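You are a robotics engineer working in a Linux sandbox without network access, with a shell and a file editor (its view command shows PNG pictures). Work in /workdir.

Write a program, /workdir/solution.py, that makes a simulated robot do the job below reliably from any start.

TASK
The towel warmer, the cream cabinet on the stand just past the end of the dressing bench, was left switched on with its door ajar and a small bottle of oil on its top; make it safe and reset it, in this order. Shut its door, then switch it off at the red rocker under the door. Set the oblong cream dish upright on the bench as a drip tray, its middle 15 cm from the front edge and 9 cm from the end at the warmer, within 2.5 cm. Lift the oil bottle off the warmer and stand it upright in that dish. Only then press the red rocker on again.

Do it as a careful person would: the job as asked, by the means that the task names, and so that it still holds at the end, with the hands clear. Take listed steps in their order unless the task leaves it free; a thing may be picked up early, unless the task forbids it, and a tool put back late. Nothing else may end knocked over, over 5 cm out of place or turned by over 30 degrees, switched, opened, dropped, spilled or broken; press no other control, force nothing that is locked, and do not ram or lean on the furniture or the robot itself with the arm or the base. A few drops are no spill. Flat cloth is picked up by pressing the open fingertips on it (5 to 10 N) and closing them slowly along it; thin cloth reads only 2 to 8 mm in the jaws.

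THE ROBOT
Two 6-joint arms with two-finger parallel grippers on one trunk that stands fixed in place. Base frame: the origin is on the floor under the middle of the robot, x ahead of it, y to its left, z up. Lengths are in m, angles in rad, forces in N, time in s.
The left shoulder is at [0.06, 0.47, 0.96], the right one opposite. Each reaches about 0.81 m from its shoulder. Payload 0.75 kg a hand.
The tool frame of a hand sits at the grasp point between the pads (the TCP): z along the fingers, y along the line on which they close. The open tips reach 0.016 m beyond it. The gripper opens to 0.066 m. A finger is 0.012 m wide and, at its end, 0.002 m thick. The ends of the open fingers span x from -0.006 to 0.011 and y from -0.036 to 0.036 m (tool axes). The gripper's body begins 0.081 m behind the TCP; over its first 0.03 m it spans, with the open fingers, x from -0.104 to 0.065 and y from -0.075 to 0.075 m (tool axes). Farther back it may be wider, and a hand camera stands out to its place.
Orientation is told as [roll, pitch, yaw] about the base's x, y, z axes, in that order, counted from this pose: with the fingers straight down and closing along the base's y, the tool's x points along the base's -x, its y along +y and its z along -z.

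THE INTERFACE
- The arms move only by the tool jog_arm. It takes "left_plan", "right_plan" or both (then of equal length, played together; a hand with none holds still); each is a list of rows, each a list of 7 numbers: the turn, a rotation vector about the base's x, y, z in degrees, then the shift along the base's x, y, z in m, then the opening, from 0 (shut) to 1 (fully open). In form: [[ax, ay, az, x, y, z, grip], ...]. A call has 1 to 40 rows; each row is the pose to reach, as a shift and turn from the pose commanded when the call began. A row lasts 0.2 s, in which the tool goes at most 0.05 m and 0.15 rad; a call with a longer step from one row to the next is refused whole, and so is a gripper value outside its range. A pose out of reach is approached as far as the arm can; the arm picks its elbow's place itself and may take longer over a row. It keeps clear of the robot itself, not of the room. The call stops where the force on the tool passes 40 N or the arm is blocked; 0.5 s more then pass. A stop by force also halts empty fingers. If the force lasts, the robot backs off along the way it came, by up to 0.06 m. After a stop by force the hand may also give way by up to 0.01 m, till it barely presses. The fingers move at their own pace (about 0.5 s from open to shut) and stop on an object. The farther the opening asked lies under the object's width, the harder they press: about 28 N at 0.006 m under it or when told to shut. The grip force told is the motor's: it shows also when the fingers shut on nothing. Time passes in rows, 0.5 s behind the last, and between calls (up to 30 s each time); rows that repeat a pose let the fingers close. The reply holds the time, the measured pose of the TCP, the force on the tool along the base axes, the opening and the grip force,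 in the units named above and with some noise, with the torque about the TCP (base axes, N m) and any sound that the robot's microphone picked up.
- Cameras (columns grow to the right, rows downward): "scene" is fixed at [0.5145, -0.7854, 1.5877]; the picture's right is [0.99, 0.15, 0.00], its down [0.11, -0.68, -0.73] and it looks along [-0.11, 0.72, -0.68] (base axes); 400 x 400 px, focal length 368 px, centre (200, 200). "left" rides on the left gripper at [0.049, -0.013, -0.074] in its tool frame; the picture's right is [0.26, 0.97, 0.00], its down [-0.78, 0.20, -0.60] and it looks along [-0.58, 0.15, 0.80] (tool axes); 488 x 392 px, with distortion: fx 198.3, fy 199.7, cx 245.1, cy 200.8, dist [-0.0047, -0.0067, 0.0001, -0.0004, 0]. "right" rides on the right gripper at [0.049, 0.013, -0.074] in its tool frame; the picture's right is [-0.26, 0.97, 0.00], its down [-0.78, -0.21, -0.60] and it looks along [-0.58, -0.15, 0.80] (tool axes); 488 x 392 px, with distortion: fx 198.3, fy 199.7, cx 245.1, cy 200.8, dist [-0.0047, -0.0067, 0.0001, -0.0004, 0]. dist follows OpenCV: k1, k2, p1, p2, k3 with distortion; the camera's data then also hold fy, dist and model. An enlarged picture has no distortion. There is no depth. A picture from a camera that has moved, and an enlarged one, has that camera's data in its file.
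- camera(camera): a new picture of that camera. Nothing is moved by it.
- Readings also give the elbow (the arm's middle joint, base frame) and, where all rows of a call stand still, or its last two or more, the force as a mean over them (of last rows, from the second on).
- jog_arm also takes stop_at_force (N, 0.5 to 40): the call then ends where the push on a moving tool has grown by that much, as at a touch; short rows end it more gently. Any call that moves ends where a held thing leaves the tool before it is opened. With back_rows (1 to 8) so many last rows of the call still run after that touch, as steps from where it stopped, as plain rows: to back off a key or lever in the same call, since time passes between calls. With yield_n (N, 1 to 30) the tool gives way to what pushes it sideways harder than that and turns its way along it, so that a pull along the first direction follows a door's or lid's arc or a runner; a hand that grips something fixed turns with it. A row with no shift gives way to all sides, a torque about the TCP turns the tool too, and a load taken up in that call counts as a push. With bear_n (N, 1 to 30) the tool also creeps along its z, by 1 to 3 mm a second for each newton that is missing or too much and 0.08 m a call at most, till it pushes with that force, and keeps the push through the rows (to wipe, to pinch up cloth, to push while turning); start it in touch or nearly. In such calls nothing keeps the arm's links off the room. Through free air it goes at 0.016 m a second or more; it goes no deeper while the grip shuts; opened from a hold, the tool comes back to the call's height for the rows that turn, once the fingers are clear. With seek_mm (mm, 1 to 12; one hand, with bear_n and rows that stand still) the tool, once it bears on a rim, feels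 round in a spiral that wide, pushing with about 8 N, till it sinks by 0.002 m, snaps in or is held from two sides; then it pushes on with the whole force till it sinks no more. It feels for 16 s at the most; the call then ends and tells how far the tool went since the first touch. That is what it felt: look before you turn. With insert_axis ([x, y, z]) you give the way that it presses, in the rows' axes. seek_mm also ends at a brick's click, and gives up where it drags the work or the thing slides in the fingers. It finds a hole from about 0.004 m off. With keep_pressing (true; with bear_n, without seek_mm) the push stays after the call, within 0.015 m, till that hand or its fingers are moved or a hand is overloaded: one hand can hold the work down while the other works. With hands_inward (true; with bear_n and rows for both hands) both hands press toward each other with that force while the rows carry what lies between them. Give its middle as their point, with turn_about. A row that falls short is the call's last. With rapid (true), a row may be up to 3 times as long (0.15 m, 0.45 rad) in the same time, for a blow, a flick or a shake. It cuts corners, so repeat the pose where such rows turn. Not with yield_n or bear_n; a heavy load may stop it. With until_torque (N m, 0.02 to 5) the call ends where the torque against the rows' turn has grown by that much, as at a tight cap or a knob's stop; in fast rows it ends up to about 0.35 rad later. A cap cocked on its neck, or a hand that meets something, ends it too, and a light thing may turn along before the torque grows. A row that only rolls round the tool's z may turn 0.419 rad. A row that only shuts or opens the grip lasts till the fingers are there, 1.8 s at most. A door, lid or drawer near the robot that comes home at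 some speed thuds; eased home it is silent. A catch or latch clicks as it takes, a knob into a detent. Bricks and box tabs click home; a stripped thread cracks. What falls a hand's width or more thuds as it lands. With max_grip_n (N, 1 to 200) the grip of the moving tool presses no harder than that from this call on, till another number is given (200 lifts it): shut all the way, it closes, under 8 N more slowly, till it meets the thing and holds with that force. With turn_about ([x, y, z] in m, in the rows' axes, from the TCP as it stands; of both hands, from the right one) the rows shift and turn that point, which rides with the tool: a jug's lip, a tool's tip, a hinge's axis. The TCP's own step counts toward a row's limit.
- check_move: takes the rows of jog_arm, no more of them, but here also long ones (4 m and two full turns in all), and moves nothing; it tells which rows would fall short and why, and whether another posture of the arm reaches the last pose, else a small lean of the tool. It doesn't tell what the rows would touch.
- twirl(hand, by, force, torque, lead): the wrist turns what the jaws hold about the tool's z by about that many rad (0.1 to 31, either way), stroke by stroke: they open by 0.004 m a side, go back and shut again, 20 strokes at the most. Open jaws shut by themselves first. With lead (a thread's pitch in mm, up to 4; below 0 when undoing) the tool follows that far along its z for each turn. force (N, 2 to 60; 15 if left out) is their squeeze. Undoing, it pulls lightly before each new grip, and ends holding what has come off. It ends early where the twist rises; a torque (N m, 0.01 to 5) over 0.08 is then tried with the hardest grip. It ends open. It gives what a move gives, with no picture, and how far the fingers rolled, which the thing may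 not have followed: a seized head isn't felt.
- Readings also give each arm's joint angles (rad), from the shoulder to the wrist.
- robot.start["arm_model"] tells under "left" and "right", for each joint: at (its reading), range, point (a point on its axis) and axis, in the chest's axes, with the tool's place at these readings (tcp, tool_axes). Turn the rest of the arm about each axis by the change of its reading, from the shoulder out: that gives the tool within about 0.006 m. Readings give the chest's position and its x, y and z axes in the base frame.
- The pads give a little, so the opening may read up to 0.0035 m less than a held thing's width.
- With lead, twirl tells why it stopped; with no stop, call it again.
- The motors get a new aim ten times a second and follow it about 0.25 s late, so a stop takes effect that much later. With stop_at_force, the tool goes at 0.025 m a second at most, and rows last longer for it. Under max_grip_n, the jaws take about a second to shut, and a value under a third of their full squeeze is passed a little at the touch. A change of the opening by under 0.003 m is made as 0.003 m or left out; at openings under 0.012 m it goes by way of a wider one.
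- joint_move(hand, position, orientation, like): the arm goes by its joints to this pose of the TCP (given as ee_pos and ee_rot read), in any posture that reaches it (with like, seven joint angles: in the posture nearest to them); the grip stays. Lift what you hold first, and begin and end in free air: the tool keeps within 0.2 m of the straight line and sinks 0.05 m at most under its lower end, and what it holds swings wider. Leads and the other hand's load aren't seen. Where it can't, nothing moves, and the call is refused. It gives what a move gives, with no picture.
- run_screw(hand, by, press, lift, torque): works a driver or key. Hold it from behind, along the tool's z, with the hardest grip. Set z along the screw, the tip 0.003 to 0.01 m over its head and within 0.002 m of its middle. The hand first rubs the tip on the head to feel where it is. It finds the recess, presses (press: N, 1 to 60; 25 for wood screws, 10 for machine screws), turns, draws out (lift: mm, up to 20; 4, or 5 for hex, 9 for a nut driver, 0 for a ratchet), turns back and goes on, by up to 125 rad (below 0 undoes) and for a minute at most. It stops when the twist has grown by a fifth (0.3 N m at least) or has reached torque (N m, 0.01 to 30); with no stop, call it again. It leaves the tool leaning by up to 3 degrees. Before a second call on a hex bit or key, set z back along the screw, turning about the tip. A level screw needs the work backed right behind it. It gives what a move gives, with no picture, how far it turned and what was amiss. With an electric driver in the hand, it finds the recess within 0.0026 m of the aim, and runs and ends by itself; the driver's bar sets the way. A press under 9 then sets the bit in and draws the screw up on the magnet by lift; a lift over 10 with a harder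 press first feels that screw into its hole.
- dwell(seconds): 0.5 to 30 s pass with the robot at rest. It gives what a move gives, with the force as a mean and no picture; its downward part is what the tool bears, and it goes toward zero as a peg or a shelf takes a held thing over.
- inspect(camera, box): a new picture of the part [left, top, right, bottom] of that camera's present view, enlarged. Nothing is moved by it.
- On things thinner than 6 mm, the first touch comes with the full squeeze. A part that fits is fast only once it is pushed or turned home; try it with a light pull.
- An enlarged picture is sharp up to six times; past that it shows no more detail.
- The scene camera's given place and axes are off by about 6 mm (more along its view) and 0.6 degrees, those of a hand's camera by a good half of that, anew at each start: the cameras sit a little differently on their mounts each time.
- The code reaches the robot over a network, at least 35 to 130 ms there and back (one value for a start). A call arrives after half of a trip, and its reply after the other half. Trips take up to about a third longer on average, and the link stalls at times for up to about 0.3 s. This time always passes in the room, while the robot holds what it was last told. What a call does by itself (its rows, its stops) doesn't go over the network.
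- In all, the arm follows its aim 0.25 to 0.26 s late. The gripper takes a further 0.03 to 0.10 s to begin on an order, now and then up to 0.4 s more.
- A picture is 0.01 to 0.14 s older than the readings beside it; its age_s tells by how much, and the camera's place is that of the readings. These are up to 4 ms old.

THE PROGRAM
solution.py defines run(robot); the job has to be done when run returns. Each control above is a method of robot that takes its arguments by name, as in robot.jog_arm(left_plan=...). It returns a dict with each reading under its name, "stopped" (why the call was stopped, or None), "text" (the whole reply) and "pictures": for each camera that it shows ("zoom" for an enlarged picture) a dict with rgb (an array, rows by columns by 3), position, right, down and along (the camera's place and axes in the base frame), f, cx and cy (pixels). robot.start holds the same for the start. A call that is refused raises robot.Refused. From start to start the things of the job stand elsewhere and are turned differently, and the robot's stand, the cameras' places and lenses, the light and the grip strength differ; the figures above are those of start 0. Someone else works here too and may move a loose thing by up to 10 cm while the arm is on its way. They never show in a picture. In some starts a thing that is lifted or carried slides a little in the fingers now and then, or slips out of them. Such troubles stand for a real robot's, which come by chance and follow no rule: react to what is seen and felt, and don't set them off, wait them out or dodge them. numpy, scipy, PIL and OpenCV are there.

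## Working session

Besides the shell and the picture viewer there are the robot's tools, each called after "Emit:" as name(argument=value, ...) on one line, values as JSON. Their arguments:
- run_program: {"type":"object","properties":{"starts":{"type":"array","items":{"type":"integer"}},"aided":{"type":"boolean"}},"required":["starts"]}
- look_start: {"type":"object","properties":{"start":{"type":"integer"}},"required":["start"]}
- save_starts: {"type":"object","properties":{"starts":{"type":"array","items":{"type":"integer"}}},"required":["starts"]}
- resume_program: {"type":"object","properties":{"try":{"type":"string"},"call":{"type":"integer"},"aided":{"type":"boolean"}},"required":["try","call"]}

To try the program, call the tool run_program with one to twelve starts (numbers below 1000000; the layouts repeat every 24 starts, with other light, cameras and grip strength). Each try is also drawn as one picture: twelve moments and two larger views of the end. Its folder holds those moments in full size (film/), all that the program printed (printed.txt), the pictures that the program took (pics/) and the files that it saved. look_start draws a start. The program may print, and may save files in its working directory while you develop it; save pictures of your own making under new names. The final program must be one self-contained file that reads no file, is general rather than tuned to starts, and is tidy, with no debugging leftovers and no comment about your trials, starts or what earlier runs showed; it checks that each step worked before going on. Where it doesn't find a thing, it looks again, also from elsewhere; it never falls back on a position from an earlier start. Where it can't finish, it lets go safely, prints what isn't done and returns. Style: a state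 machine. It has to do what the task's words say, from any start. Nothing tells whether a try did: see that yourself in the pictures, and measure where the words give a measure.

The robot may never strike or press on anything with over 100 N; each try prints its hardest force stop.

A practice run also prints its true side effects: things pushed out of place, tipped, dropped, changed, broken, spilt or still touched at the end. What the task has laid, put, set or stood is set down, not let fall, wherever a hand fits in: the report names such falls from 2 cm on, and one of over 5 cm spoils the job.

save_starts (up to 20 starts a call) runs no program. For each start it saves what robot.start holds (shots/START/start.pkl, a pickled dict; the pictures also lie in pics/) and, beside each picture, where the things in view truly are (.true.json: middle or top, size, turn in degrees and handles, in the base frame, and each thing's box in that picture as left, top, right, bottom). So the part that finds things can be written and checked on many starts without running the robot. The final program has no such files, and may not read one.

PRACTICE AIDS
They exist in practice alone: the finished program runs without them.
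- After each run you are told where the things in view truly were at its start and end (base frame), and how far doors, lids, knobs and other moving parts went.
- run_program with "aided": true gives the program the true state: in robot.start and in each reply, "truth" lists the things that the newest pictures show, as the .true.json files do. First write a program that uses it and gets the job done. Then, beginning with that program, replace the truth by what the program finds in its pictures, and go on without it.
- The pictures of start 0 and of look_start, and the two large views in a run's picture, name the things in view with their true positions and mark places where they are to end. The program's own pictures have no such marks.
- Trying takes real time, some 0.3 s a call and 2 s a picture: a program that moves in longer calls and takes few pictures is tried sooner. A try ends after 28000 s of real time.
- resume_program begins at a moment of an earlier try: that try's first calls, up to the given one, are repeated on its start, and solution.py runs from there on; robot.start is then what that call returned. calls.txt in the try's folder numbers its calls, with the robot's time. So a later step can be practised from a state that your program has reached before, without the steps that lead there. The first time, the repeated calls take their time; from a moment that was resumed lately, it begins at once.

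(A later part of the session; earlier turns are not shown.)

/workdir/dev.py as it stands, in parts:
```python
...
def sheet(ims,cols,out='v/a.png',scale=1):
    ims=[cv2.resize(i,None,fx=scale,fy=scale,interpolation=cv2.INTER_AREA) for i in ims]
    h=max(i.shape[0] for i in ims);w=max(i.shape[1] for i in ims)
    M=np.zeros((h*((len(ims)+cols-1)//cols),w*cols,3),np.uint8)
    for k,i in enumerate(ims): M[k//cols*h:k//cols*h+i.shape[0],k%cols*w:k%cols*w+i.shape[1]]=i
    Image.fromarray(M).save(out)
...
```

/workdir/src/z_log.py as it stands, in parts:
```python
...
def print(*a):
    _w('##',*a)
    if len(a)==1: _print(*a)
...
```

Emit:
run_program(starts=[41,54,57,44,52,55,58,59,60,61,62,63], aided=true)

```text
start 41: the program ran to its end; ended at 275 s after 238 calls; force stops 0; side effects: none; picture: runs/022_start41/film.png
truly, at the start (base frame, m): towel warmer door middle [0.538, 0.343, 0.999], turned to 25.0 degrees (shut 0.0, open 110.0); soap dish middle [0.591, -0.193, 0.862], turned 180.0 degrees; dressing bench top top [0.89, -0.81, 0.85], turned -180.0 degrees; oil dropper bottle middle [0.68, 0.24, 1.18], turned 180.0 degrees; lid middle [0.68, 0.24, 1.214], turned -180.0 degrees
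truly, at the end (base frame, m): towel warmer door middle [0.627, 0.329, 0.999], turned to 0.0 degrees (shut 0.0, open 110.0); towel warmer switch middle [0.628, 0.18, 0.834], turned to 7.0 degrees (shut -7.0, open 7.0); soap dish middle [0.655, -0.134, 0.862], turned 179.0 degrees; oil dropper bottle middle [0.654, -0.135, 0.899], turned 146.0 degrees
truly, parts that move: towel warmer door turns from 0 (shut) to 110 (open) degrees: 25 at the start, 0 to 25 on the way, 0 at the end; towel warmer switch turns from -7 (shut) to 7 (open) degrees: 7 at the start, -7 to 7 on the way, 7 at the end; bench top left drawer slides from 0 (shut) to 430 (open) mm: 0 at the start, 0 to 0 on the way, 0 at the end
done

start 54: the program ran to its end; ended at 266 s after 231 calls; force stops 0; side effects: none; picture: runs/022_start54/film.png
truly, at the start (base frame, m): towel warmer door middle [0.538, 0.343, 0.999], turned to 25.0 degrees (shut 0.0, open 110.0); soap dish middle [0.558, -0.358, 0.862], turned 180.0 degrees; dressing bench top top [0.89, -0.81, 0.85], turned -180.0 degrees; oil dropper bottle middle [0.68, 0.24, 1.18], turned 180.0 degrees; lid middle [0.68, 0.24, 1.214], turned -180.0 degrees
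truly, at the end (base frame, m): towel warmer door middle [0.627, 0.329, 0.999], turned to 0.0 degrees (shut 0.0, open 110.0); towel warmer switch middle [0.628, 0.18, 0.834], turned to 7.0 degrees (shut -7.0, open 7.0); soap dish middle [0.654, -0.131, 0.862], turned -180.0 degrees; oil dropper bottle middle [0.655, -0.13, 0.899], turned 146.0 degrees
truly, parts that move: towel warmer door turns from 0 (shut) to 110 (open) degrees: 25 at the start, 0 to 25 on the way, 0 at the end; towel warmer switch turns from -7 (shut) to 7 (open) degrees: 7 at the start, -7 to 7 on the way, 7 at the end; bench top left drawer slides from 0 (shut) to 430 (open) mm: 0 at the start, 0 to 0 on the way, 0 at the end
set the dish: the right arm was stopped in row 1 (right hand): the held thing left the tool; the commanded pose is now the measured one
take stock: the dish has left the fingers
done

start 57: the program ran to its end; ended at 304 s after 268 calls; force stops 0; side effects: none; picture: runs/022_start57/film.png
truly, at the start (base frame, m): towel warmer door middle [0.538, 0.293, 0.999], turned to 25.0 degrees (shut 0.0, open 110.0); soap dish middle [0.545, -0.335, 0.862], turned -180.0 degrees; dressing bench top top [0.89, -0.86, 0.85], turned -180.0 degrees; oil dropper bottle middle [0.68, 0.19, 1.18], turned 180.0 degrees
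truly, at the end (base frame, m): towel warmer door middle [0.627, 0.279, 0.999], turned to -0.0 degrees (shut 0.0, open 110.0); towel warmer switch middle [0.628, 0.13, 0.834], turned to 7.0 degrees (shut -7.0, open 7.0); soap dish middle [0.652, -0.182, 0.862], turned -180.0 degrees; dressing bench top top [0.89, -0.86, 0.85], turned -180.0 degrees; oil dropper bottle middle [0.651, -0.184, 0.899], turned 146.0 degrees
truly, parts that move: towel warmer door turns from 0 (shut) to 110 (open) degrees: 25 at the start, 0 to 25 on the way, -0 at the end; towel warmer switch turns from -7 (shut) to 7 (open) degrees: 7 at the start, -7 to 7 on the way, 7 at the end; bench top left drawer slides from 0 (shut) to 430 (open) mm: 0 at the start, 0 to 0 on the way, 0 at the end
shut the door: the door does not show shut
done

start 44: the program ran to its end; ended at 273 s after 240 calls; force stops 0; side effects: none; picture: runs/022_start44/film.png
truly, at the start (base frame, m): towel warmer door middle [0.538, 0.293, 0.999], turned to 25.0 degrees (shut 0.0, open 110.0); soap dish middle [0.693, -0.356, 0.862], turned 180.0 degrees; dressing bench top top [0.89, -0.86, 0.85], turned -180.0 degrees; oil dropper bottle middle [0.68, 0.19, 1.18], turned 180.0 degrees
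truly, at the end (base frame, m): towel warmer door middle [0.627, 0.279, 0.999], turned to 0.0 degrees (shut 0.0, open 110.0); towel warmer switch middle [0.628, 0.13, 0.834], turned to 7.0 degrees (shut -7.0, open 7.0); soap dish middle [0.655, -0.185, 0.862], turned 179.0 degrees; oil dropper bottle middle [0.654, -0.186, 0.899], turned 137.0 degrees
truly, parts that move: towel warmer door turns from 0 (shut) to 110 (open) degrees: 25 at the start, 0 to 25 on the way, 0 at the end; towel warmer switch turns from -7 (shut) to 7 (open) degrees: 7 at the start, -7 to 7 on the way, 7 at the end; bench top left drawer slides from 0 (shut) to 430 (open) mm: 0 at the start, 0 to 0 on the way, 0 at the end
done

start 52: the program ran to its end; ended at 253 s after 229 calls; force stops 0; side effects: none; picture: runs/022_start52/film.png
truly, at the start (base frame, m): towel warmer door middle [0.438, 0.443, 0.999], turned to 25.0 degrees (shut 0.0, open 110.0); soap dish middle [0.482, -0.242, 0.862], turned 180.0 degrees; dressing bench top top [0.79, -0.71, 0.85], turned -180.0 degrees; oil dropper bottle middle [0.58, 0.34, 1.18], turned 180.0 degrees; lid middle [0.58, 0.34, 1.214], turned -180.0 degrees
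truly, at the end (base frame, m): towel warmer door middle [0.527, 0.429, 0.999], turned to 0.0 degrees (shut 0.0, open 110.0); towel warmer switch middle [0.528, 0.28, 0.834], turned to 7.0 degrees (shut -7.0, open 7.0); soap dish middle [0.554, -0.034, 0.862], turned -179.0 degrees; oil dropper bottle middle [0.555, -0.036, 0.899], turned 135.0 degrees
truly, parts that move: towel warmer door turns from 0 (shut) to 110 (open) degrees: 25 at the start, 0 to 25 on the way, 0 at the end; towel warmer switch turns from -7 (shut) to 7 (open) degrees: 7 at the start, -7 to 7 on the way, 7 at the end; bench top left drawer slides from 0 (shut) to 430 (open) mm: 0 at the start, 0 to 0 on the way, 0 at the end
done

start 55: the program ran to its end; ended at 276 s after 238 calls; force stops 0; side effects: none; picture: runs/022_start55/film.png
truly, at the start (base frame, m): towel warmer door middle [0.438, 0.443, 0.999], turned to 25.0 degrees (shut 0.0, open 110.0); soap dish middle [0.622, -0.184, 0.862], turned 180.0 degrees; dressing bench top top [0.79, -0.71, 0.85], turned -180.0 degrees; oil dropper bottle middle [0.58, 0.34, 1.18], turned 180.0 degrees; lid middle [0.58, 0.34, 1.214], turned -180.0 degrees
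truly, at the end (base frame, m): towel warmer door middle [0.527, 0.429, 0.999], turned to 0.0 degrees (shut 0.0, open 110.0); towel warmer switch middle [0.528, 0.28, 0.834], turned to 7.0 degrees (shut -7.0, open 7.0); soap dish middle [0.552, -0.034, 0.862], turned 180.0 degrees; oil dropper bottle middle [0.553, -0.035, 0.899], turned 134.0 degrees
truly, parts that move: towel warmer door turns from 0 (shut) to 110 (open) degrees: 25 at the start, 0 to 25 on the way, 0 at the end; towel warmer switch turns from -7 (shut) to 7 (open) degrees: 7 at the start, -7 to 7 on the way, 7 at the end; bench top left drawer slides from 0 (shut) to 430 (open) mm: 0 at the start, 0 to 0 on the way, 0 at the end
done

start 58: the program ran to its end; ended at 280 s after 255 calls; force stops 0; side effects: none; picture: runs/022_start58/film.png
truly, at the start (base frame, m): towel warmer door middle [0.388, 0.293, 0.999], turned to 25.0 degrees (shut 0.0, open 110.0); soap dish middle [0.412, -0.208, 0.862], turned 180.0 degrees; oil dropper bottle middle [0.53, 0.19, 1.18], turned 180.0 degrees; lid middle [0.53, 0.19, 1.214], turned -180.0 degrees; rubber duck middle [0.633, -0.51, 0.888], turned -140.0 degrees
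truly, at the end (base frame, m): towel warmer door middle [0.477, 0.279, 0.999], turned to 0.0 degrees (shut 0.0, open 110.0); towel warmer switch middle [0.478, 0.13, 0.834], turned to 7.0 degrees (shut -7.0, open 7.0); soap dish middle [0.504, -0.182, 0.862], turned -180.0 degrees; oil dropper bottle middle [0.502, -0.18, 0.899], turned 139.0 degrees
truly, parts that move: towel warmer door turns from 0 (shut) to 110 (open) degrees: 25 at the start, 0 to 25 on the way, 0 at the end; towel warmer switch turns from -7 (shut) to 7 (open) degrees: 7 at the start, -7 to 7 on the way, 7 at the end; bench top left drawer slides from 0 (shut) to 430 (open) mm: 0 at the start, 0 to 0 on the way, 0 at the end
done

start 59: the program ran to its end; ended at 267 s after 244 calls; force stops 0; side effects: none; picture: runs/022_start59/film.png
truly, at the start (base frame, m): towel warmer door middle [0.438, 0.443, 0.999], turned to 25.0 degrees (shut 0.0, open 110.0); soap dish middle [0.619, -0.302, 0.862], turned 180.0 degrees; dressing bench top top [0.79, -0.71, 0.85], turned -180.0 degrees; oil dropper bottle middle [0.58, 0.34, 1.18], turned 180.0 degrees; lid middle [0.58, 0.34, 1.214], turned -180.0 degrees
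truly, at the end (base frame, m): towel warmer door middle [0.527, 0.429, 0.999], turned to 0.0 degrees (shut 0.0, open 110.0); towel warmer switch middle [0.528, 0.28, 0.834], turned to 7.0 degrees (shut -7.0, open 7.0); soap dish middle [0.55, -0.035, 0.862], turned -180.0 degrees; oil dropper bottle middle [0.549, -0.036, 0.899], turned 140.0 degrees
truly, parts that move: towel warmer door turns from 0 (shut) to 110 (open) degrees: 25 at the start, 0 to 25 on the way, 0 at the end; towel warmer switch turns from -7 (shut) to 7 (open) degrees: 7 at the start, -7 to 7 on the way, 7 at the end; bench top left drawer slides from 0 (shut) to 430 (open) mm: 0 at the start, 0 to 0 on the way, 0 at the end
done

start 60: the program ran to its end; ended at 258 s after 233 calls; force stops 0; side effects: none; picture: runs/022_start60/film.png
truly, at the start (base frame, m): towel warmer door middle [0.538, 0.343, 0.999], turned to 25.0 degrees (shut 0.0, open 110.0); soap dish middle [0.618, -0.234, 0.862], turned 180.0 degrees; dressing bench top top [0.89, -0.81, 0.85], turned -180.0 degrees; oil dropper bottle middle [0.68, 0.24, 1.18], turned 180.0 degrees; lid middle [0.68, 0.24, 1.214], turned -180.0 degrees
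truly, at the end (base frame, m): towel warmer door middle [0.627, 0.329, 0.999], turned to 0.0 degrees (shut 0.0, open 110.0); towel warmer switch middle [0.628, 0.18, 0.834], turned to 7.0 degrees (shut -7.0, open 7.0); soap dish middle [0.653, -0.135, 0.862], turned 180.0 degrees; oil dropper bottle middle [0.652, -0.134, 0.899], turned 141.0 degrees
truly, parts that move: towel warmer door turns from 0 (shut) to 110 (open) degrees: 25 at the start, 0 to 25 on the way, 0 at the end; towel warmer switch turns from -7 (shut) to 7 (open) degrees: 7 at the start, -7 to 7 on the way, 7 at the end; bench top left drawer slides from 0 (shut) to 430 (open) mm: 0 at the start, 0 to 0 on the way, 0 at the end
done

start 61: the program ran to its end; ended at 333 s after 278 calls; force stops 0; side effects: none; picture: runs/022_start61/film.png
truly, at the start (base frame, m): towel warmer door middle [0.388, 0.293, 0.999], turned to 25.0 degrees (shut 0.0, open 110.0); soap dish middle [0.458, -0.288, 0.862], turned 180.0 degrees; oil dropper bottle middle [0.53, 0.19, 1.18], turned 180.0 degrees; lid middle [0.53, 0.19, 1.214], turned -180.0 degrees
truly, at the end (base frame, m): towel warmer door middle [0.477, 0.279, 0.999], turned to 0.0 degrees (shut 0.0, open 110.0); towel warmer switch middle [0.478, 0.13, 0.834], turned to 7.0 degrees (shut -7.0, open 7.0); soap dish middle [0.508, -0.185, 0.862], turned 180.0 degrees; oil dropper bottle middle [0.507, -0.186, 0.899], turned 140.0 degrees
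truly, parts that move: towel warmer door turns from 0 (shut) to 110 (open) degrees: 25 at the start, 0 to 25 on the way, 0 at the end; towel warmer switch turns from -7 (shut) to 7 (open) degrees: 7 at the start, -7 to 7 on the way, 7 at the end; bench top left drawer slides from 0 (shut) to 430 (open) mm: 0 at the start, 0 to 0 on the way, 0 at the end
stand the bottle: the dish is not at its place
done

start 62: the program ran to its end; ended at 274 s after 230 calls; force stops 0; side effects: none; picture: runs/022_start62/film.png
truly, at the start (base frame, m): towel warmer door middle [0.438, 0.443, 0.999], turned to 25.0 degrees (shut 0.0, open 110.0); soap dish middle [0.604, -0.256, 0.862], turned 180.0 degrees; dressing bench top top [0.79, -0.71, 0.85], turned -180.0 degrees; oil dropper bottle middle [0.58, 0.34, 1.18], turned 180.0 degrees; lid middle [0.58, 0.34, 1.214], turned -180.0 degrees
truly, at the end (base frame, m): towel warmer door middle [0.527, 0.429, 0.999], turned to 0.0 degrees (shut 0.0, open 110.0); towel warmer switch middle [0.528, 0.28, 0.834], turned to 7.0 degrees (shut -7.0, open 7.0); soap dish middle [0.554, -0.035, 0.862], turned -180.0 degrees; oil dropper bottle middle [0.555, -0.035, 0.899], turned 137.0 degrees
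truly, parts that move: towel warmer door turns from 0 (shut) to 110 (open) degrees: 25 at the start, 0 to 25 on the way, 0 at the end; towel warmer switch turns from -7 (shut) to 7 (open) degrees: 7 at the start, -7 to 7 on the way, 7 at the end; bench top left drawer slides from 0 (shut) to 430 (open) mm: 0 at the start, 0 to 0 on the way, 0 at the end
done

start 63: the program ran to its end; ended at 214 s after 181 calls; force stops 0; side effects: none; picture: runs/022_start63/film.png
truly, at the start (base frame, m): towel warmer door middle [0.488, 0.393, 0.999], turned to 25.0 degrees (shut 0.0, open 110.0); soap dish middle [0.662, -0.259, 0.862], turned 180.0 degrees; dressing bench top top [0.84, -0.76, 0.85], turned -180.0 degrees; oil dropper bottle middle [0.63, 0.29, 1.18], turned 180.0 degrees; lid middle [0.63, 0.29, 1.214], turned -180.0 degrees
truly, at the end (base frame, m): towel warmer door middle [0.577, 0.379, 0.999], turned to 0.0 degrees (shut 0.0, open 110.0); soap dish middle [0.606, -0.08, 0.862], turned 180.0 degrees; oil dropper bottle middle [0.63, 0.29, 1.18], turned 180.0 degrees; lid middle [0.63, 0.29, 1.214], turned -180.0 degrees
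truly, parts that move: towel warmer door turns from 0 (shut) to 110 (open) degrees: 25 at the start, 0 to 25 on the way, 0 at the end; towel warmer switch turns from -7 (shut) to 7 (open) degrees: 7 at the start, 7 to 7 on the way, 7 at the end; bench top left drawer slides from 0 (shut) to 430 (open) mm: 0 at the start, 0 to 0 on the way, 0 at the end
fetch the bottle: the bottle is not where it was
fetch the bottle: the hand camera does not find the bottle
fetch the bottle: the hand camera does not find the bottle
fetch the bottle: the bottle is not where it was
not done: stand the bottle, switch on
```

```bash
cd /workdir && awk '/===== switch_off/{f=1} /===== set_dish/{f=0} f' runs/022_start63/log.txt | cut -c1-170; awk '/===== fetch_bottle/{f=1} f' runs/022_start63/log.txt | grep -E "look|sight|follow|##" | cut -c1-150 | head -30;  python3 - <<'E'
from dev import *
f=sorted(glob.glob('runs/022_start63/pics/*.png'))
z=[x for x in f if 'left' in x or ('zoom' in x and 44<int(x.split('/')[-1][:3])<60)]
print([x.split('/')[-1] for x in z])
sheet([cv2.resize(np.array(Image.open(x).convert('RGB')),(488,392)) for x in z[:12]],4,scale=.8)
E
```

```text
===== switch_off
[37] t=33.6 l grip p=[0.2971 0.4676 1.1644]  w=0.0 F=[0.5, -0.7, -7.3] 
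[39] t=38.8 l glide p=[0.4789 0.2345 0.8796] err=[-1.5 -3.6 -0.2] rot=0.7 w=0.0 F=[-9.3, 5.9, 5.7] 
      truth switch [0.578, 0.23, 0.834] 7.0
[40] look left off=[ 0.3 -0.1 -0.1 -2.9 -0.4  1.5]
[41] t=41.4 l glide p=[0.4829 0.2481 0.8865] err=[-0.7  2.7 -2.7] rot=0.4 w=0.0 F=[-7.7, 9.0, 4.3] 
[42] look left off=[ 0.2 -0.1 -0.1 -2.7 -0.5  1.5]
[44] t=42.6 l glide p=[0.5018 0.2429 0.8867] err=[1.4 2.3 2.5] rot=0.4 w=0.0 F=[-10.8, 6.1, 4.4] 
[45] t=43.9 l glide p=[0.5142 0.2352 0.8756] err=[-1.2 -1.3 -1.6] rot=0.6 w=0.0 F=[-11.1, 5.8, 4.6] 
## rocker [0.5723 0.225  0.8357] False
===== take_stock
[48] t=46.3 l glide p=[0.469  0.2457 0.8936] err=[-0.7  0.8 -2.7] rot=0.3 w=0.0 F=[9.7, -6.2, -10.1] 
[49] t=50.0 l glide p=[0.2729 0.3541 1.1585] err=[ 2.5 -0.4 -1.5] rot=0.7 w=0.0 F=[-8.7, 4.8, -11.7] 
## stock [ 0.6593 -0.2575  0.8475] [ 0.0599 -0.1761 -0.0025] 0.9705882352941176 [0.6255 0.2933 1.1388] 0.8979591836734694 0.03105522167556784
[100] look left off=[ 0.3 -0.1 -0.1 -2.6 -0.4  1.4]
[100] sight bottle (array([0.6332, 0.2804, 1.1398]), -0.0, 0.82, 1.0)
[103] follow bottle None
[107] look left off=[ 0.2 -0.1 -0.1 -2.6 -0.4  1.4]
[109] look left off=[ 0.3 -0.1 -0.1 -2.6 -0.4  1.4]
[111] look left off=[ 0.3 -0.1 -0.1 -2.6 -0.4  1.4]
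[113] look left off=[ 0.3 -0.1 -0.1 -2.5 -0.4  1.4]
[113] sight bottle None
## fetch the bottle: the bottle is not where it was
## stock [ 0.6031 -0.0792  0.8487] [ 0.0037  0.0022 -0.0013] 0.9411764705882353 [0.6255 0.2933 1.1388] 0.8979591836734694 0.03126787309642616
[125] look left off=[ 0.3 -0.1 -0.1 -2.5 -0.3  1.4]
[127] look left off=[ 0.3 -0.1 -0.1 -2.5 -0.3  1.4]
[129] look left off=[ 0.3 -0.1 -0.1 -2.4 -0.3  1.4]
[131] look left off=[ 0.3 -0.1 -0.1 -2.4 -0.3  1.4]
[131] sight bottle None
## fetch the bottle: the hand camera does not find the bottle
## stock [ 0.6031 -0.0791  0.8487] [ 0.0037  0.0023 -0.0013] 0.9264705882352942 [0.6278 0.298  1.1347] 0.8979591836734694 0.046037789482043165
[143] look left off=[ 0.4 -0.1 -0.1 -2.4 -0.3  1.4]
[145] look left off=[ 0.4 -0.1 -0.1 -2.4 -0.3  1.4]
[147] look left off=[ 0.4 -0.1 -0.1 -2.4 -0.3  1.4]
[149] look left off=[ 0.4 -0.1 -0.1 -2.4 -0.3  1.4]
[149] sight bottle None
## fetch the bottle: the hand camera does not find the bottle
## stock [ 0.6031 -0.0791  0.8486] [ 0.0037  0.0023 -0.0014] 0.9264705882352942 [0.6257 0.2931 1.1389] 0.8979591836734694 0.02781037474492303
[161] look left off=[ 0.4 -0.1 -0.1 -2.4 -0.3  1.4]
[161] sight bottle (array([0.6337, 0.282 , 1.1392]), -0.0, 0.82, 1.0)
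[164] follow bottle None
[168] look left off=[ 0.4 -0.1 -0.1 -2.4 -0.3  1.4]
[170] look left off=[ 0.4 -0.1 -0.1 -2.4 -0.3  1.4]
[172] look left off=[ 0.4 -0.1 -0.1 -2.4 -0.3  1.4]
['000_left.png', '011_left.png', '046_left.png', '048_left.png', '049_zoom.png', '053_zoom.png', '054_left.png', '117_left.png', '121_left.png', '125_left.png', '128_left.png', '130_left.png', '132_left.png', '146_left.png', '148_left.png', '150_left.png', '153_left.png', '166_left.png', '168_left.png', '170_left.png', '172_left.png', '186_left.png', '189_left.png', '193_left.png', '196_left.png', '198_left.png', '200_left.png']
```

View /workdir/v/a.png

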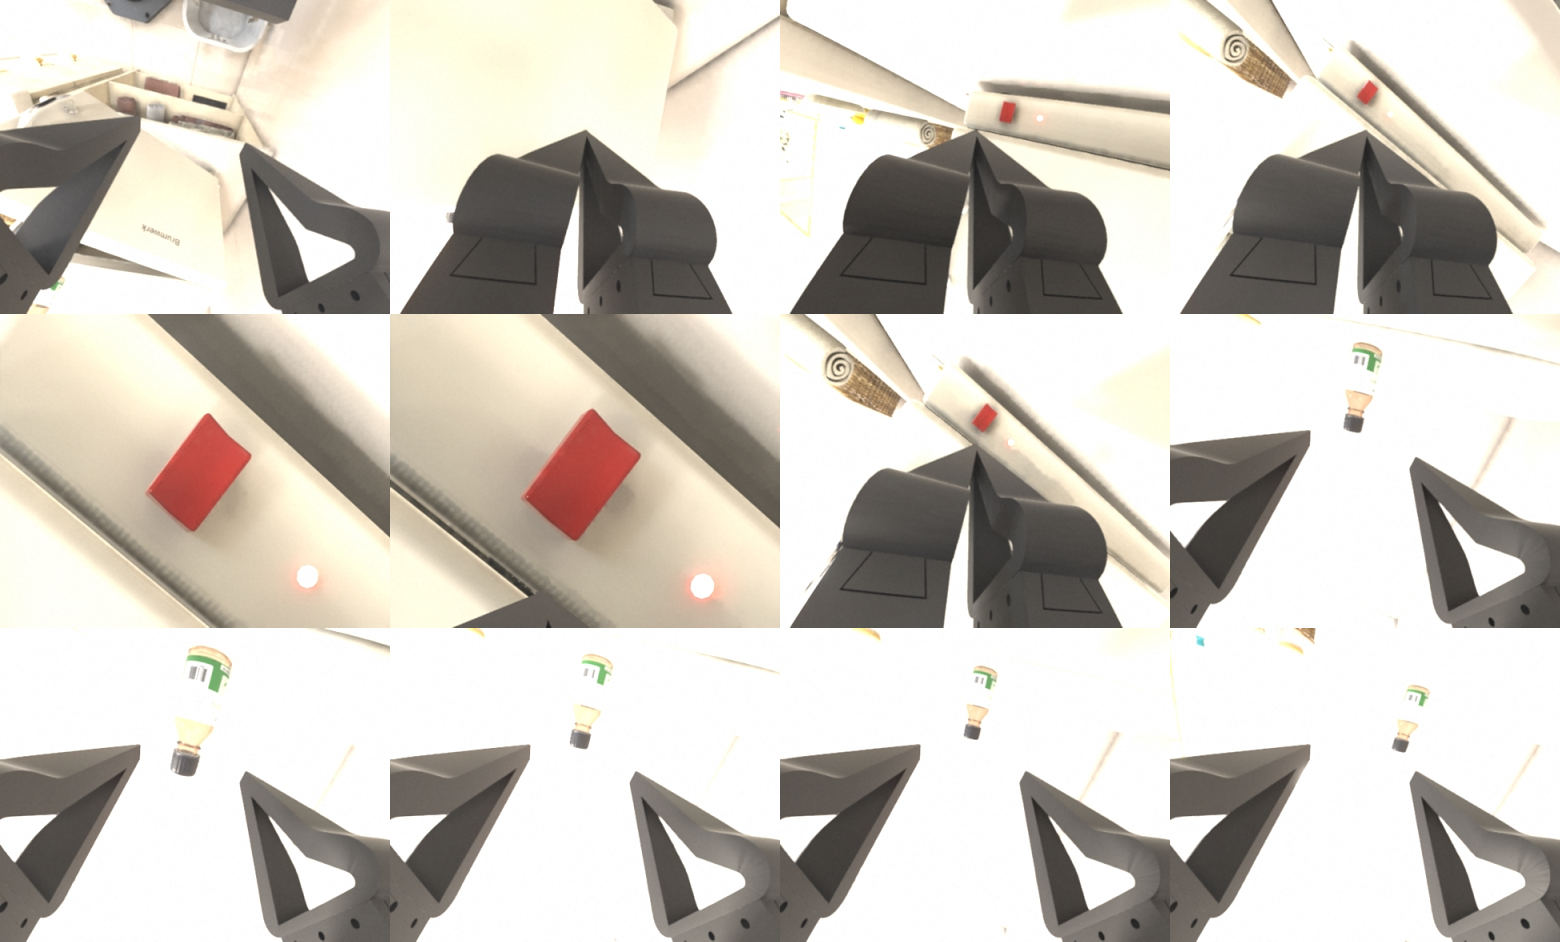

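```bash
cd /workdir && cat > t_ex.py <<'E'
import glob,numpy as np,cv2,sys
rows=[]
ds={d.split('start')[1]:d for d in sorted(glob.glob('runs/01[789]_*')+glob.glob('runs/02*_*'))}
for s,d in ds.items():
    o=[int(s)]
    for cam in('left','right','scene'):
        v=[];m=[]
        for f in sorted(glob.glob(f'{d}/pics/*_{cam}.png')):
            im=cv2.imread(f);top=im[:150,120:400] if cam!='scene' else im[100:,150:]
            v.append((top.max(2)>=250).mean());m.append(np.median(top))
        o+=[v[0],np.median(v),max(v),np.median(m)]
    rows.append(o)
R=np.array(rows);np.set_printoptions(precision=2,suppress=True,linewidth=150)
for k,cam in enumerate(('left','right','scene')):
    o=np.argsort(-R[:,4+4*k]);print(cam,'start, burnt at start / median / max, median level');print(R[o[[0,1,2,3,4,5,len(o)//2,-2,-1]]][:,[0,1+4*k,2+4*k,3+4*k,4+4*k]])
E
python3 t_ex.py; grep -B12 -A3 "does not show shut" runs/022_start57/log.txt | cut -c1-150; grep -B8 -A14 "not at its place" runs/022_start61/log.txt | grep -v "truth lid" | cut -c1-170;  grep "## stock" runs/022_start61/log.txt
```

```text
left start, burnt at start / median / max, median level
[[ 63.     0.52   0.97   0.98 255.  ]
 [ 61.     0.03   0.66   0.91 252.5 ]
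 [ 16.     0.     0.03   0.72 217.  ]
 [ 13.     0.     0.     0.73 213.5 ]
 [ 38.     0.     0.02   0.69 209.  ]
 [ 55.     0.     0.02   0.4  203.5 ]
 [  4.     0.     0.     0.01 180.5 ]
 [ 11.     0.     0.     0.   157.  ]
 [  0.     0.     0.     0.   149.  ]]
right start, burnt at start / median / max, median level
[[ 36.     0.01   0.     0.01 160.5 ]
 [ 13.     0.01   0.     0.04 160.  ]
 [ 45.     0.     0.     0.   157.  ]
 [ 39.     0.01   0.     0.01 155.  ]
 [  1.     0.01   0.     0.01 155.  ]
 [  0.     0.     0.     0.   153.  ]
 [ 17.     0.01   0.     0.01 138.  ]
 [ 47.     0.     0.     0.   112.  ]
 [ 44.     0.     0.     0.   112.  ]]
scene start, burnt at start / median / max, median level
[[  1.     0.07   0.07   0.1  205.  ]
 [ 33.     0.     0.     0.   194.  ]
 [ 44.     0.     0.     0.   182.  ]
 [ 34.     0.     0.     0.   180.5 ]
 [ 62.     0.     0.     0.   179.5 ]
 [ 31.     0.     0.     0.   179.  ]
 [  4.     0.     0.     0.   161.  ]
 [ 23.     0.     0.     0.   134.  ]
 [ 54.     0.     0.     0.   133.5 ]]
[20] t=20.8 l _play p=[0.5506 0.3381 1.0777] lag=[ 1.3  1.8 -1.5] w=0.0 F=[-13.1, 3.0, -5.3] 
[21] t=21.6 l _play p=[0.5546 0.337  1.0788] lag=[ 0.5  1.6 -0.3] w=0.0 F=[-13.5, 2.1, -5.2] 
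[22] t=22.4 l _play p=[0.5595 0.3354 1.0787] lag=[ 0.5  0.9 -0.5] w=0.0 F=[-12.8, 1.2, -4.4] 
[23] t=23.2 l _play p=[0.5646 0.334  1.0789] lag=[ 0.8  0.4 -0.3] w=0.0 F=[-13.5, 3.1, -4.2] 
[24] t=24.1 l _play p=[0.569  0.333  1.0781] lag=[ 0.4  0.2 -1. ] w=0.0 F=[-13.6, 3.7, -6.0] 
[25] t=24.9 l _play p=[0.5738 0.3317 1.079 ] lag=[ 0.4 -0.2 -0.2] w=0.0 F=[-14.2, 1.5, -5.8] 
[26] t=25.7 l _play p=[0.5788 0.3314 1.0787] lag=[ 0.5  0.5 -0.4] w=0.0 F=[-13.9, 3.1, -5.0] 
[27] t=26.5 l _play p=[0.5839 0.3299 1.078 ] lag=[ 0.8 -0.2 -1.2] w=0.0 F=[-14.1, 2.7, -5.1] 
[28] t=27.4 l _play p=[0.5884 0.3309 1.0783] lag=[ 0.4  1.7 -0.9] w=0.0 F=[-13.4, 4.1, -4.1]  heard: click
[28] t=27.4 l feel p=[0.5884 0.3309 1.0783] err=[-52.7  11.4  -0.9] rot=0.5 w=0.0 F=[-13.4, 4.1, -4.1]  heard: click
[29] t=28.8 l glide p=[0.5583 0.3393 1.1009] err=[ 1.5  0.2 -0.5] rot=0.3 w=0.0 F=[16.7, -3.7, 1.3] 
[30] t=31.8 l glide p=[0.2928 0.4093 1.1609] err=[0.5 0.2 1. ] rot=0.7 w=0.0 F=[2.2, -2.1, -7.1] 
## shut the door: the door does not show shut
===== shut_door
[37] t=35.1 l grip p=[0.2996 0.4696 1.1606]  w=0.0 F=[-7.5, -1.0, -7.6] 
[39] t=39.2 l glide p=[0.4821 0.3543 1.0784] err=[-1.3 -2.9 -0.8] rot=0.8 w=0.0 F=[-0.4, 2.0, 6.4] 
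[173] t=208.2 r glide p=[ 0.4351 -0.1327  0.9612] err=[2.7 1.3 1.6] rot=1.0 w=0.0192 F=[10.8, 10.5, -1.6] 
      truth bottle [0.441, -0.147, 0.937] 0
[174] t=209.1 r glide p=[ 0.4333 -0.1337  0.9603] err=[0.9 0.3 0.7] rot=0.5 w=0.0192 F=[12.5, 10.7, -2.7] 
[175] hold bottle d=[-0.5  0.3  0.6] turn=[-0.   0.2  0. ] up=[-0.003 -0.001  1.   ] foot=[ 0.4296 -0.1378  0.8906]  0.94
      truth bottle [0.441, -0.147, 0.937] 1
## stand the bottle: the dish is not at its place
      truth bottle [0.401, -0.042, 0.936] 1
[177] t=212.9 r glide p=[ 0.3917 -0.0285  0.9584] err=[-1.  -0.5 -1.4] rot=1.5 w=0.0192 F=[-8.7, -14.8, -2.8] 
      truth bottle [0.402, -0.042, 0.858] 1
[178] t=214.7 r glide p=[ 0.3931 -0.0291  0.8793] err=[ 0.3 -1.1 -2.9] rot=1.0 w=0.0192 F=[1.4, 2.2, 4.3] 
      truth bottle [0.402, -0.04, 0.856] 1
[179] t=215.8 r glide p=[ 0.3929 -0.0279  0.8783] err=[0.1 0.1 0. ] rot=0.5 w=0.0192 F=[1.6, 2.2, 5.3] 
[180] hold bottle d=[ 0.6  0.7 -0.2] turn=[-0.2 -0.1  0.2] up=[-0.003 -0.001  1.   ] foot=[ 0.3894 -0.0329  0.8083]  0.83
      truth bottle [0.402, -0.039, 0.85] 1
[181] t=217.8 r glide p=[ 0.3926 -0.0277  0.8724] err=[-0.9 -0.  -0.1] rot=0.2 w=0.0192 F=[0.4, 3.2, 5.7] 
      truth bottle [0.402, -0.039, 0.849] 1
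## stock [ 0.4559 -0.2901  0.8474] [-0.0442 -0.1024 -0.0026] 0.8823529411764706 [0.528  0.1864 1.1393] 0.9591836734693877 0.0325320525102442
## stock [ 0.5056 -0.1866  0.8471] [ 0.0054  0.0011 -0.0029] 0.8897058823529411 [0.529  0.1895 1.1376] 0.9795918367346939 0.005147555794558026
## stock [ 0.5055 -0.1864  0.8467] [ 0.0054  0.0014 -0.0033] 0.8970588235294118 [ 0.4036 -0.0429  0.7996] 0.9111111111111111 0.04040940980293589
## stock [ 0.5056 -0.1867  0.8472] [ 0.0054  0.001  -0.0028] 0.8897058823529411 [ 0.4051 -0.0415  0.7997] 0.8888888888888888 0.04225937767051901
## stock [ 0.5057 -0.1866  0.8476] [ 0.0056  0.0011 -0.0024] 0.8235294117647058 [ 0.5057 -0.1885  0.8578] 0.9512195121951219 0.010852985087245913
```

```bash
cd /workdir && ls && wc -l src/*.py && cat src/a_head.py src/b_vision.py
```

```text
an1.py
an2.py
an3.py
an4.pkl
an4.py
an5.py
an6.py
an7.py
an8.py
ba.pkl
ba.py
ba2.py
ba3.py
ba4.py
dev.py
ev.py
ev2.py
ev3.py
ev4.py
holds.pkl
hset
mk.sh
mkd.sh
mkset.py
mont.py
pics
rep.sh
rock.pkl
runs
set
shots
solution.py
src
src_v1
src_v2
src_v3
src_v4
start0
t_b.py
t_cal.py
t_df.py
t_ex.py
t_f.py
t_find.py
t_q1.py
t_q2.py
t_q3.py
t_q4.py
t_q5.py
t_q6.py
t_q7.py
t_q8.py
t_q9.py
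t_r1.py
t_r2.py
t_r3.py
t_r4.py
t_r5.py
t_r6.py
t_r7.py
t_room.py
t_s1.py
t_s2.py
t_s3.py
t_s4.py
t_s5.py
t_s6.py
t_sl.py
t_st.py
t_str.py
t_tilt.py
t_v.py
t_v2.py
util.py
v
views.pkl
   52 src/a_head.py
  218 src/b_vision.py
  189 src/c_loose.py
   95 src/c_things.py
  321 src/d_arm.py
  208 src/d_errand.py
  326 src/e_job.py
  211 src/old_vision.py
   57 src/x_arm.py
   38 src/x_exp.py
   40 src/x_run.py
   72 src/z_log.py
 1827 total
"""Make a towel warmer safe and reset it.

A state machine shuts the door, switches the warmer off, sets the dish at its place on the
bench, stands the oil bottle in the dish and switches the warmer on again. The fixed camera
finds the furniture and checks every step; the hand cameras guide the last centimetres.
"""
import collections
import copy
import itertools

import cv2
import numpy as np
from scipy.spatial.transform import Rotation

EX, EY, UP = np.eye(3)


class Trouble(Exception):
    """A step cannot be done."""


def unit(v):
    v = np.asarray(v, float)
    return v / np.linalg.norm(v, axis=-1, keepdims=True)


def cross(a, b):
    return a[..., [1, 2, 0]] * b[..., [2, 0, 1]] - a[..., [2, 0, 1]] * b[..., [1, 2, 0]]


def turn(rotvec):
    return Rotation.from_rotvec(rotvec).as_matrix()


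def rotvec(matrix):
    return Rotation.from_matrix(matrix).as_rotvec()


def spin(angle):
    c, s = np.cos(angle), np.sin(angle)
    return np.array([[c, -s, 0.0], [s, c, 0.0], [0.0, 0.0, 1.0]])


def place(pose, local):
    """Base-frame points of points given in the level frame pose = (x, y, yaw)."""
    return np.asarray(local, float) @ spin(pose[2]).T + [pose[0], pose[1], 0.0]


def unplace(pose, points):
    return (np.asarray(points, float) - [pose[0], pose[1], 0.0]) @ spin(pose[2])


# ------------------------------------------------------------------ pictures and edge fitting

# How a picture's tones (brightness, greenness, yellowness) change from inside an outline to outside.
ANY, DARK, AMBER = np.array([[0.0, 0.0, 0.0], [1.0, 0.0, 0.0], [0.0, 1.0, 0.0]])
CREAM, RED, GLASS = np.array([[0.0, -0.6, -0.8], [0.45, 0.89, 0.0], [0.15, 1.0, 0.0]])


class View:
    """A picture with its camera's geometry."""

    def __init__(self, picture):
        self.rgb = np.asarray(picture["rgb"])
        self.pos = np.array(picture["position"], float)
        u, _, vt = np.linalg.svd(np.array([picture[k] for k in ("right", "down", "along")], float).T)
        self.axes = u @ vt
        self.focal = np.array([picture["f"], picture.get("fy", picture["f"])], float)
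        self.centre = np.array([picture["cx"], picture["cy"]], float) - 0.5
        self.radial = np.array(picture.get("dist", (0.0, 0.0)), float)[:2]
        r, g, b = cv2.split(cv2.GaussianBlur(np.log(self.rgb.astype(np.float32) + 25.0), (0, 0), 0.8))
        tints = cv2.GaussianBlur(cv2.merge([g - r, (r + g) / 2 - b]), (0, 0), 1.0)
        self.tones = np.dstack([(r + 2 * g + b) / 4, 1.5 * tints])
        self.masked = np.zeros(self.rgb.shape[:2], np.uint8)

    def posed(self, pos, axes):
        other = copy.copy(self)
        other.pos, other.axes = np.asarray(pos, float), axes
        return other

    def nudged(self, change):
        """The view with its camera shifted by change[:3] and turned by change[3:], in its own axes."""
        return self.posed(self.pos + self.axes @ change[:3], self.axes @ turn(change[3:]))

    def _bend(self, xy):
        r2 = np.minimum((xy ** 2).sum(-1, keepdims=True), 4.0)
        return 1 + r2 * (self.radial[0] + r2 * self.radial[1])

    def project(self, points):
        local = (np.asarray(points, float) - self.pos) @ self.axes
        xy = local[..., :2] / np.maximum(local[..., 2:], 1e-3)
        return xy * self._bend(xy) * self.focal + self.centre

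    def rays(self, pixels):
        bent = (np.asarray(pixels, float) - self.centre) / self.focal
        xy = bent / self._bend(bent / self._bend(bent))
        return unit(np.concatenate([xy, np.ones_like(xy[..., :1])], -1) @ self.axes.T)

    def on_plane(self, pixels, point, normal):
        rays = self.rays(pixels)
        return self.pos + rays * (np.dot(point - self.pos, normal) / (rays @ normal))[..., None]

    def scale(self, point):
        """Pixels per metre at a point."""
        return self.focal[0] / max(np.dot(point - self.pos, self.axes[:, 2]), 0.02)

    def sample(self, pixels, image):
        flat = np.ascontiguousarray(pixels.reshape(len(pixels), -1, 2), np.float32)
        out = cv2.remap(image, flat, None, cv2.INTER_LINEAR, borderMode=cv2.BORDER_REPLICATE)
        return out.reshape(pixels.shape[:-1] + image.shape[2:])

    def shows(self, pixels):
        height, width = self.rgb.shape[:2]
        inside = ((pixels >= 3) & (pixels <= [width - 4, height - 4])).all(-1)
        return inside & (self.sample(pixels, self.masked) == 0)

    def hide(self, points):
        """Leaves out what lies behind the hull of these points."""
        hull = cv2.convexHull(np.rint(np.clip(self.project(points), -1e4, 1e4)).astype(np.int32))
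        patch = cv2.fillConvexPoly(np.zeros_like(self.masked), hull, 1)
        self.masked = self.masked | cv2.dilate(patch, np.ones((7, 7), np.uint8))

    def normals(self, points, tangents):
        """Pixels of edge points, and the picture's unit normals to the right of their tangents."""
        pixels = self.project(points)
        along = self.project(points + 1e-3 * tangents) - pixels + 1e-9
        return pixels, unit(np.stack([-along[..., 1], along[..., 0]], -1))


class Wire:
    """Points on a thing's edges as one view sees them, in named parts."""

    def __init__(self, view):
        self.view = view
        self.points, self.tangents, self.tones = np.empty((3, 0, 3))
        self.usable, self.parts = np.empty(0, bool), np.empty(0, str)

    def add(self, part, points, tangents, outward, tone=ANY, usable=True):
        """Adds points, their tangents turned so that in the picture the outside lies to their right."""
        count = len(points)
        tangents = tangents * np.sign((cross(points - self.view.pos, tangents) * outward).sum(1, keepdims=True))
        self.points = np.concatenate([self.points, points])
        self.tangents = np.concatenate([self.tangents, tangents])
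        self.tones = np.concatenate([self.tones, np.broadcast_to(tone, (count, 3))])
        self.usable = np.concatenate([self.usable, np.broadcast_to(usable, count)])
        self.parts = np.concatenate([self.parts, np.full(count, part)])
        return self


def contrast(change, tones):
    """How strongly changes of tone agree with the expected ones."""
    return np.where(tones.any(-1), np.maximum((change * tones).sum(-1), 0.0), np.linalg.norm(change, axis=-1))


def find_edges(view, pixels, normals, tones, reach):
    """Offset along each normal to the best edge within reach, and that edge's contrast."""
    steps = np.arange(-np.ceil(reach) - 1, np.ceil(reach) + 1.1, 0.5)
    sides = np.stack([normals[:, 1], -normals[:, 0]], -1)
    grid = (pixels[:, None, None] + steps[None, :, None, None] * normals[:, None, None]
            + np.array([-2.0, 0.0, 2.0])[None, None, :, None] * sides[:, None, None])
    profile = view.sample(grid, view.tones).mean(2)
    strength, steps = contrast(profile[:, 2:] - profile[:, :-2], tones[:, None]), steps[1:-1]
    inner = strength[:, 1:-1]
    peak = (inner >= strength[:, :-2]) & (inner > strength[:, 2:])
    merit = peak * np.sqrt(inner) * np.exp(-0.5 * (steps[1:-1] / reach) ** 2)
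    best, rows = merit.argmax(1) + 1, np.arange(len(pixels))
    before, top, after = (strength[rows, best + k] for k in (-1, 0, 1))
    offset = steps[best] + 0.25 * np.clip((before - after) / (before - 2 * top + after - 1e-9), -1, 1)
    return offset, top * (merit.max(1) > 0)


class Fit:
    """Moves a wire model onto a picture's edges.

    model(values) gives a Wire; spread is how far the values may lie from prior, reaches are the
    shrinking search distances in pixels, and faint is the least contrast that counts as an edge.
    """

    def __init__(self, model, start, spread, reaches, faint, prior=None):
        values, spread = np.array(start, float), np.array(spread, float)
        prior = values.copy() if prior is None else np.array(prior, float)
        for reach in reaches:
            wire = model(values)
            pixels, normals = wire.view.normals(wire.points, wire.tangents)
            offset, strength = find_edges(wire.view, pixels, normals, wire.tones, reach)
            self.seen = wire.usable & wire.view.shows(pixels)
            trust = self.seen * np.clip(strength / faint - 0.5, 0.0, 1.0)
            moved = [model(values + nudge) for nudge in np.diag(spread * 1e-3)]
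            slopes = 1e3 * np.array([((w.view.project(w.points) - pixels) * normals).sum(1) for w in moved]).T
            step, miss = np.zeros(len(values)), offset
            for width in np.maximum(np.array([1.0, 0.5, 0.3, 0.2, 0.2]) * reach, 0.6):
                weighted = slopes.T * (0.25 * trust / (1 + (miss / width) ** 2) ** 2)
                step = np.linalg.solve(weighted @ slopes + np.eye(len(values)),
                                       weighted @ offset + (prior - values) / spread)
                miss = offset - slopes @ step
            values = values + step * spread
        self.values, self.wire = values, wire
        self.hits = (trust > 0.5) & (np.abs(miss) < 1.5)

    def support(self, *parts):
        """The share of the parts' points in view that found an edge; little in view counts against it."""
        chosen = np.isin(self.wire.parts, parts) if parts else np.ones(len(self.hits), bool)
        return self.hits[chosen].sum() / max(self.seen[chosen].sum(), 0.5 * self.wire.usable[chosen].sum(), 1)


def search(model, middle, span, step, angles, full, keep=4):
    """The poses (x, y, angle) on a grid at which model(pose) lies best on edges, none close to another.

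    An edge counts fully from the contrast full on.
    """
    wire = model((*middle, angles[0]))
    view = wire.view
    gap = np.clip(0.7 * step * view.scale(wire.points.mean(0)), 1.5, 8.0)
    tones = cv2.GaussianBlur(view.tones, (0, 0), 0.5 * gap)
    block = step * (np.mgrid[:8, :8].reshape(2, -1).T - 3.5)
    shifts = np.pad(block, ((0, 0), (0, 1)))[:, None]
    counts = 1 + (2 * np.broadcast_to(span, 2) / (8 * step)).astype(int)
    poses, scores = [], []
    for cell, angle in itertools.product(np.ndindex(*counts), angles):
        centre = middle + 8 * step * (cell - (counts - 1) / 2)
        wire = model((*centre, angle))
        if not wire.usable.any():
            continue
        pixels, normals = view.normals(wire.points[wire.usable] + shifts, wire.tangents[wire.usable])
        across, along = (view.sample(pixels + gap * way, tones) - view.sample(pixels - gap * way, tones)
                         for way in (normals, normals[..., ::-1] * [1, -1]))
        expected = wire.tones[wire.usable]
        edge = contrast(across, expected) - contrast(along, expected) - contrast(-along, expected) * expected.any(-1)
        shown = view.shows(pixels)
        scores.append((np.clip(edge / full, -0.5, 1.0) * shown).sum(1) / (shown.sum(1) + 0.3 * shown.shape[1]))
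        poses.append(np.pad(centre + block, ((0, 0), (0, 1)), constant_values=angle))
    poses, scores, best = np.concatenate(poses), np.concatenate(scores), []
    for _ in range(keep):
        best.append(poses[scores.argmax()])
        scores[np.linalg.norm(poses[:, :2] - best[-1][:2], axis=1) < 2.5 * step] = -np.inf
    return best


class Box:
    """A box with rounded edges between two corners, in the level frame pose."""

    def __init__(self, low, high, radius, pose=(0.0, 0.0, 0.0)):
        self.low, self.high, self.radius, self.pose = np.array(low), np.array(high), radius, pose

    def hides(self, eye, points):
        eye = unplace(self.pose, eye)
        way = unplace(self.pose, points) - eye + 1e-12
        ends = np.array([(self.low - eye) / way, (self.high - eye) / way])
        enter, leave = ends.min(0).max(1), ends.max(0).min(1)
        return (enter < leave) & (enter < 1) & (leave > 0)

    def draw(self, wire, part, edges, count, blockers=(), tone=ANY):
        """Adds edges, each named by its two faces as in '-x+z'; with a tone only outlines are usable."""
        eye = unplace(self.pose, wire.view.pos)
        for faces in edges.split():
            first, second = ((1 if faces[k] == "+" else -1) * np.eye(3)["xyz".index(faces[k + 1])] for k in (0, 2))
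            outward, tangent = first + second, cross(first, second)
            share = (outward + 1) / 2 + np.outer(np.linspace(-0.45, 0.45, count), np.abs(tangent))
            corner = self.low + share * (self.high - self.low)
            facing = [np.dot(eye - corner[0], normal) > 0 for normal in (first, second)]
            grazing = unit(cross(tangent, eye - corner[0]))
            bulge = unit(outward) if all(facing) else grazing * np.sign(grazing @ outward)
            points = place(self.pose, corner + self.radius * (bulge - outward))
            usable = np.full(count, any(facing) and not (all(facing) and tone.any()))
            for other in blockers:
                usable &= ~other.hides(wire.view.pos, points)
            wire.add(part, points, spin(self.pose[2]) @ tangent, spin(self.pose[2]) @ outward, tone, usable)
        return wire
```

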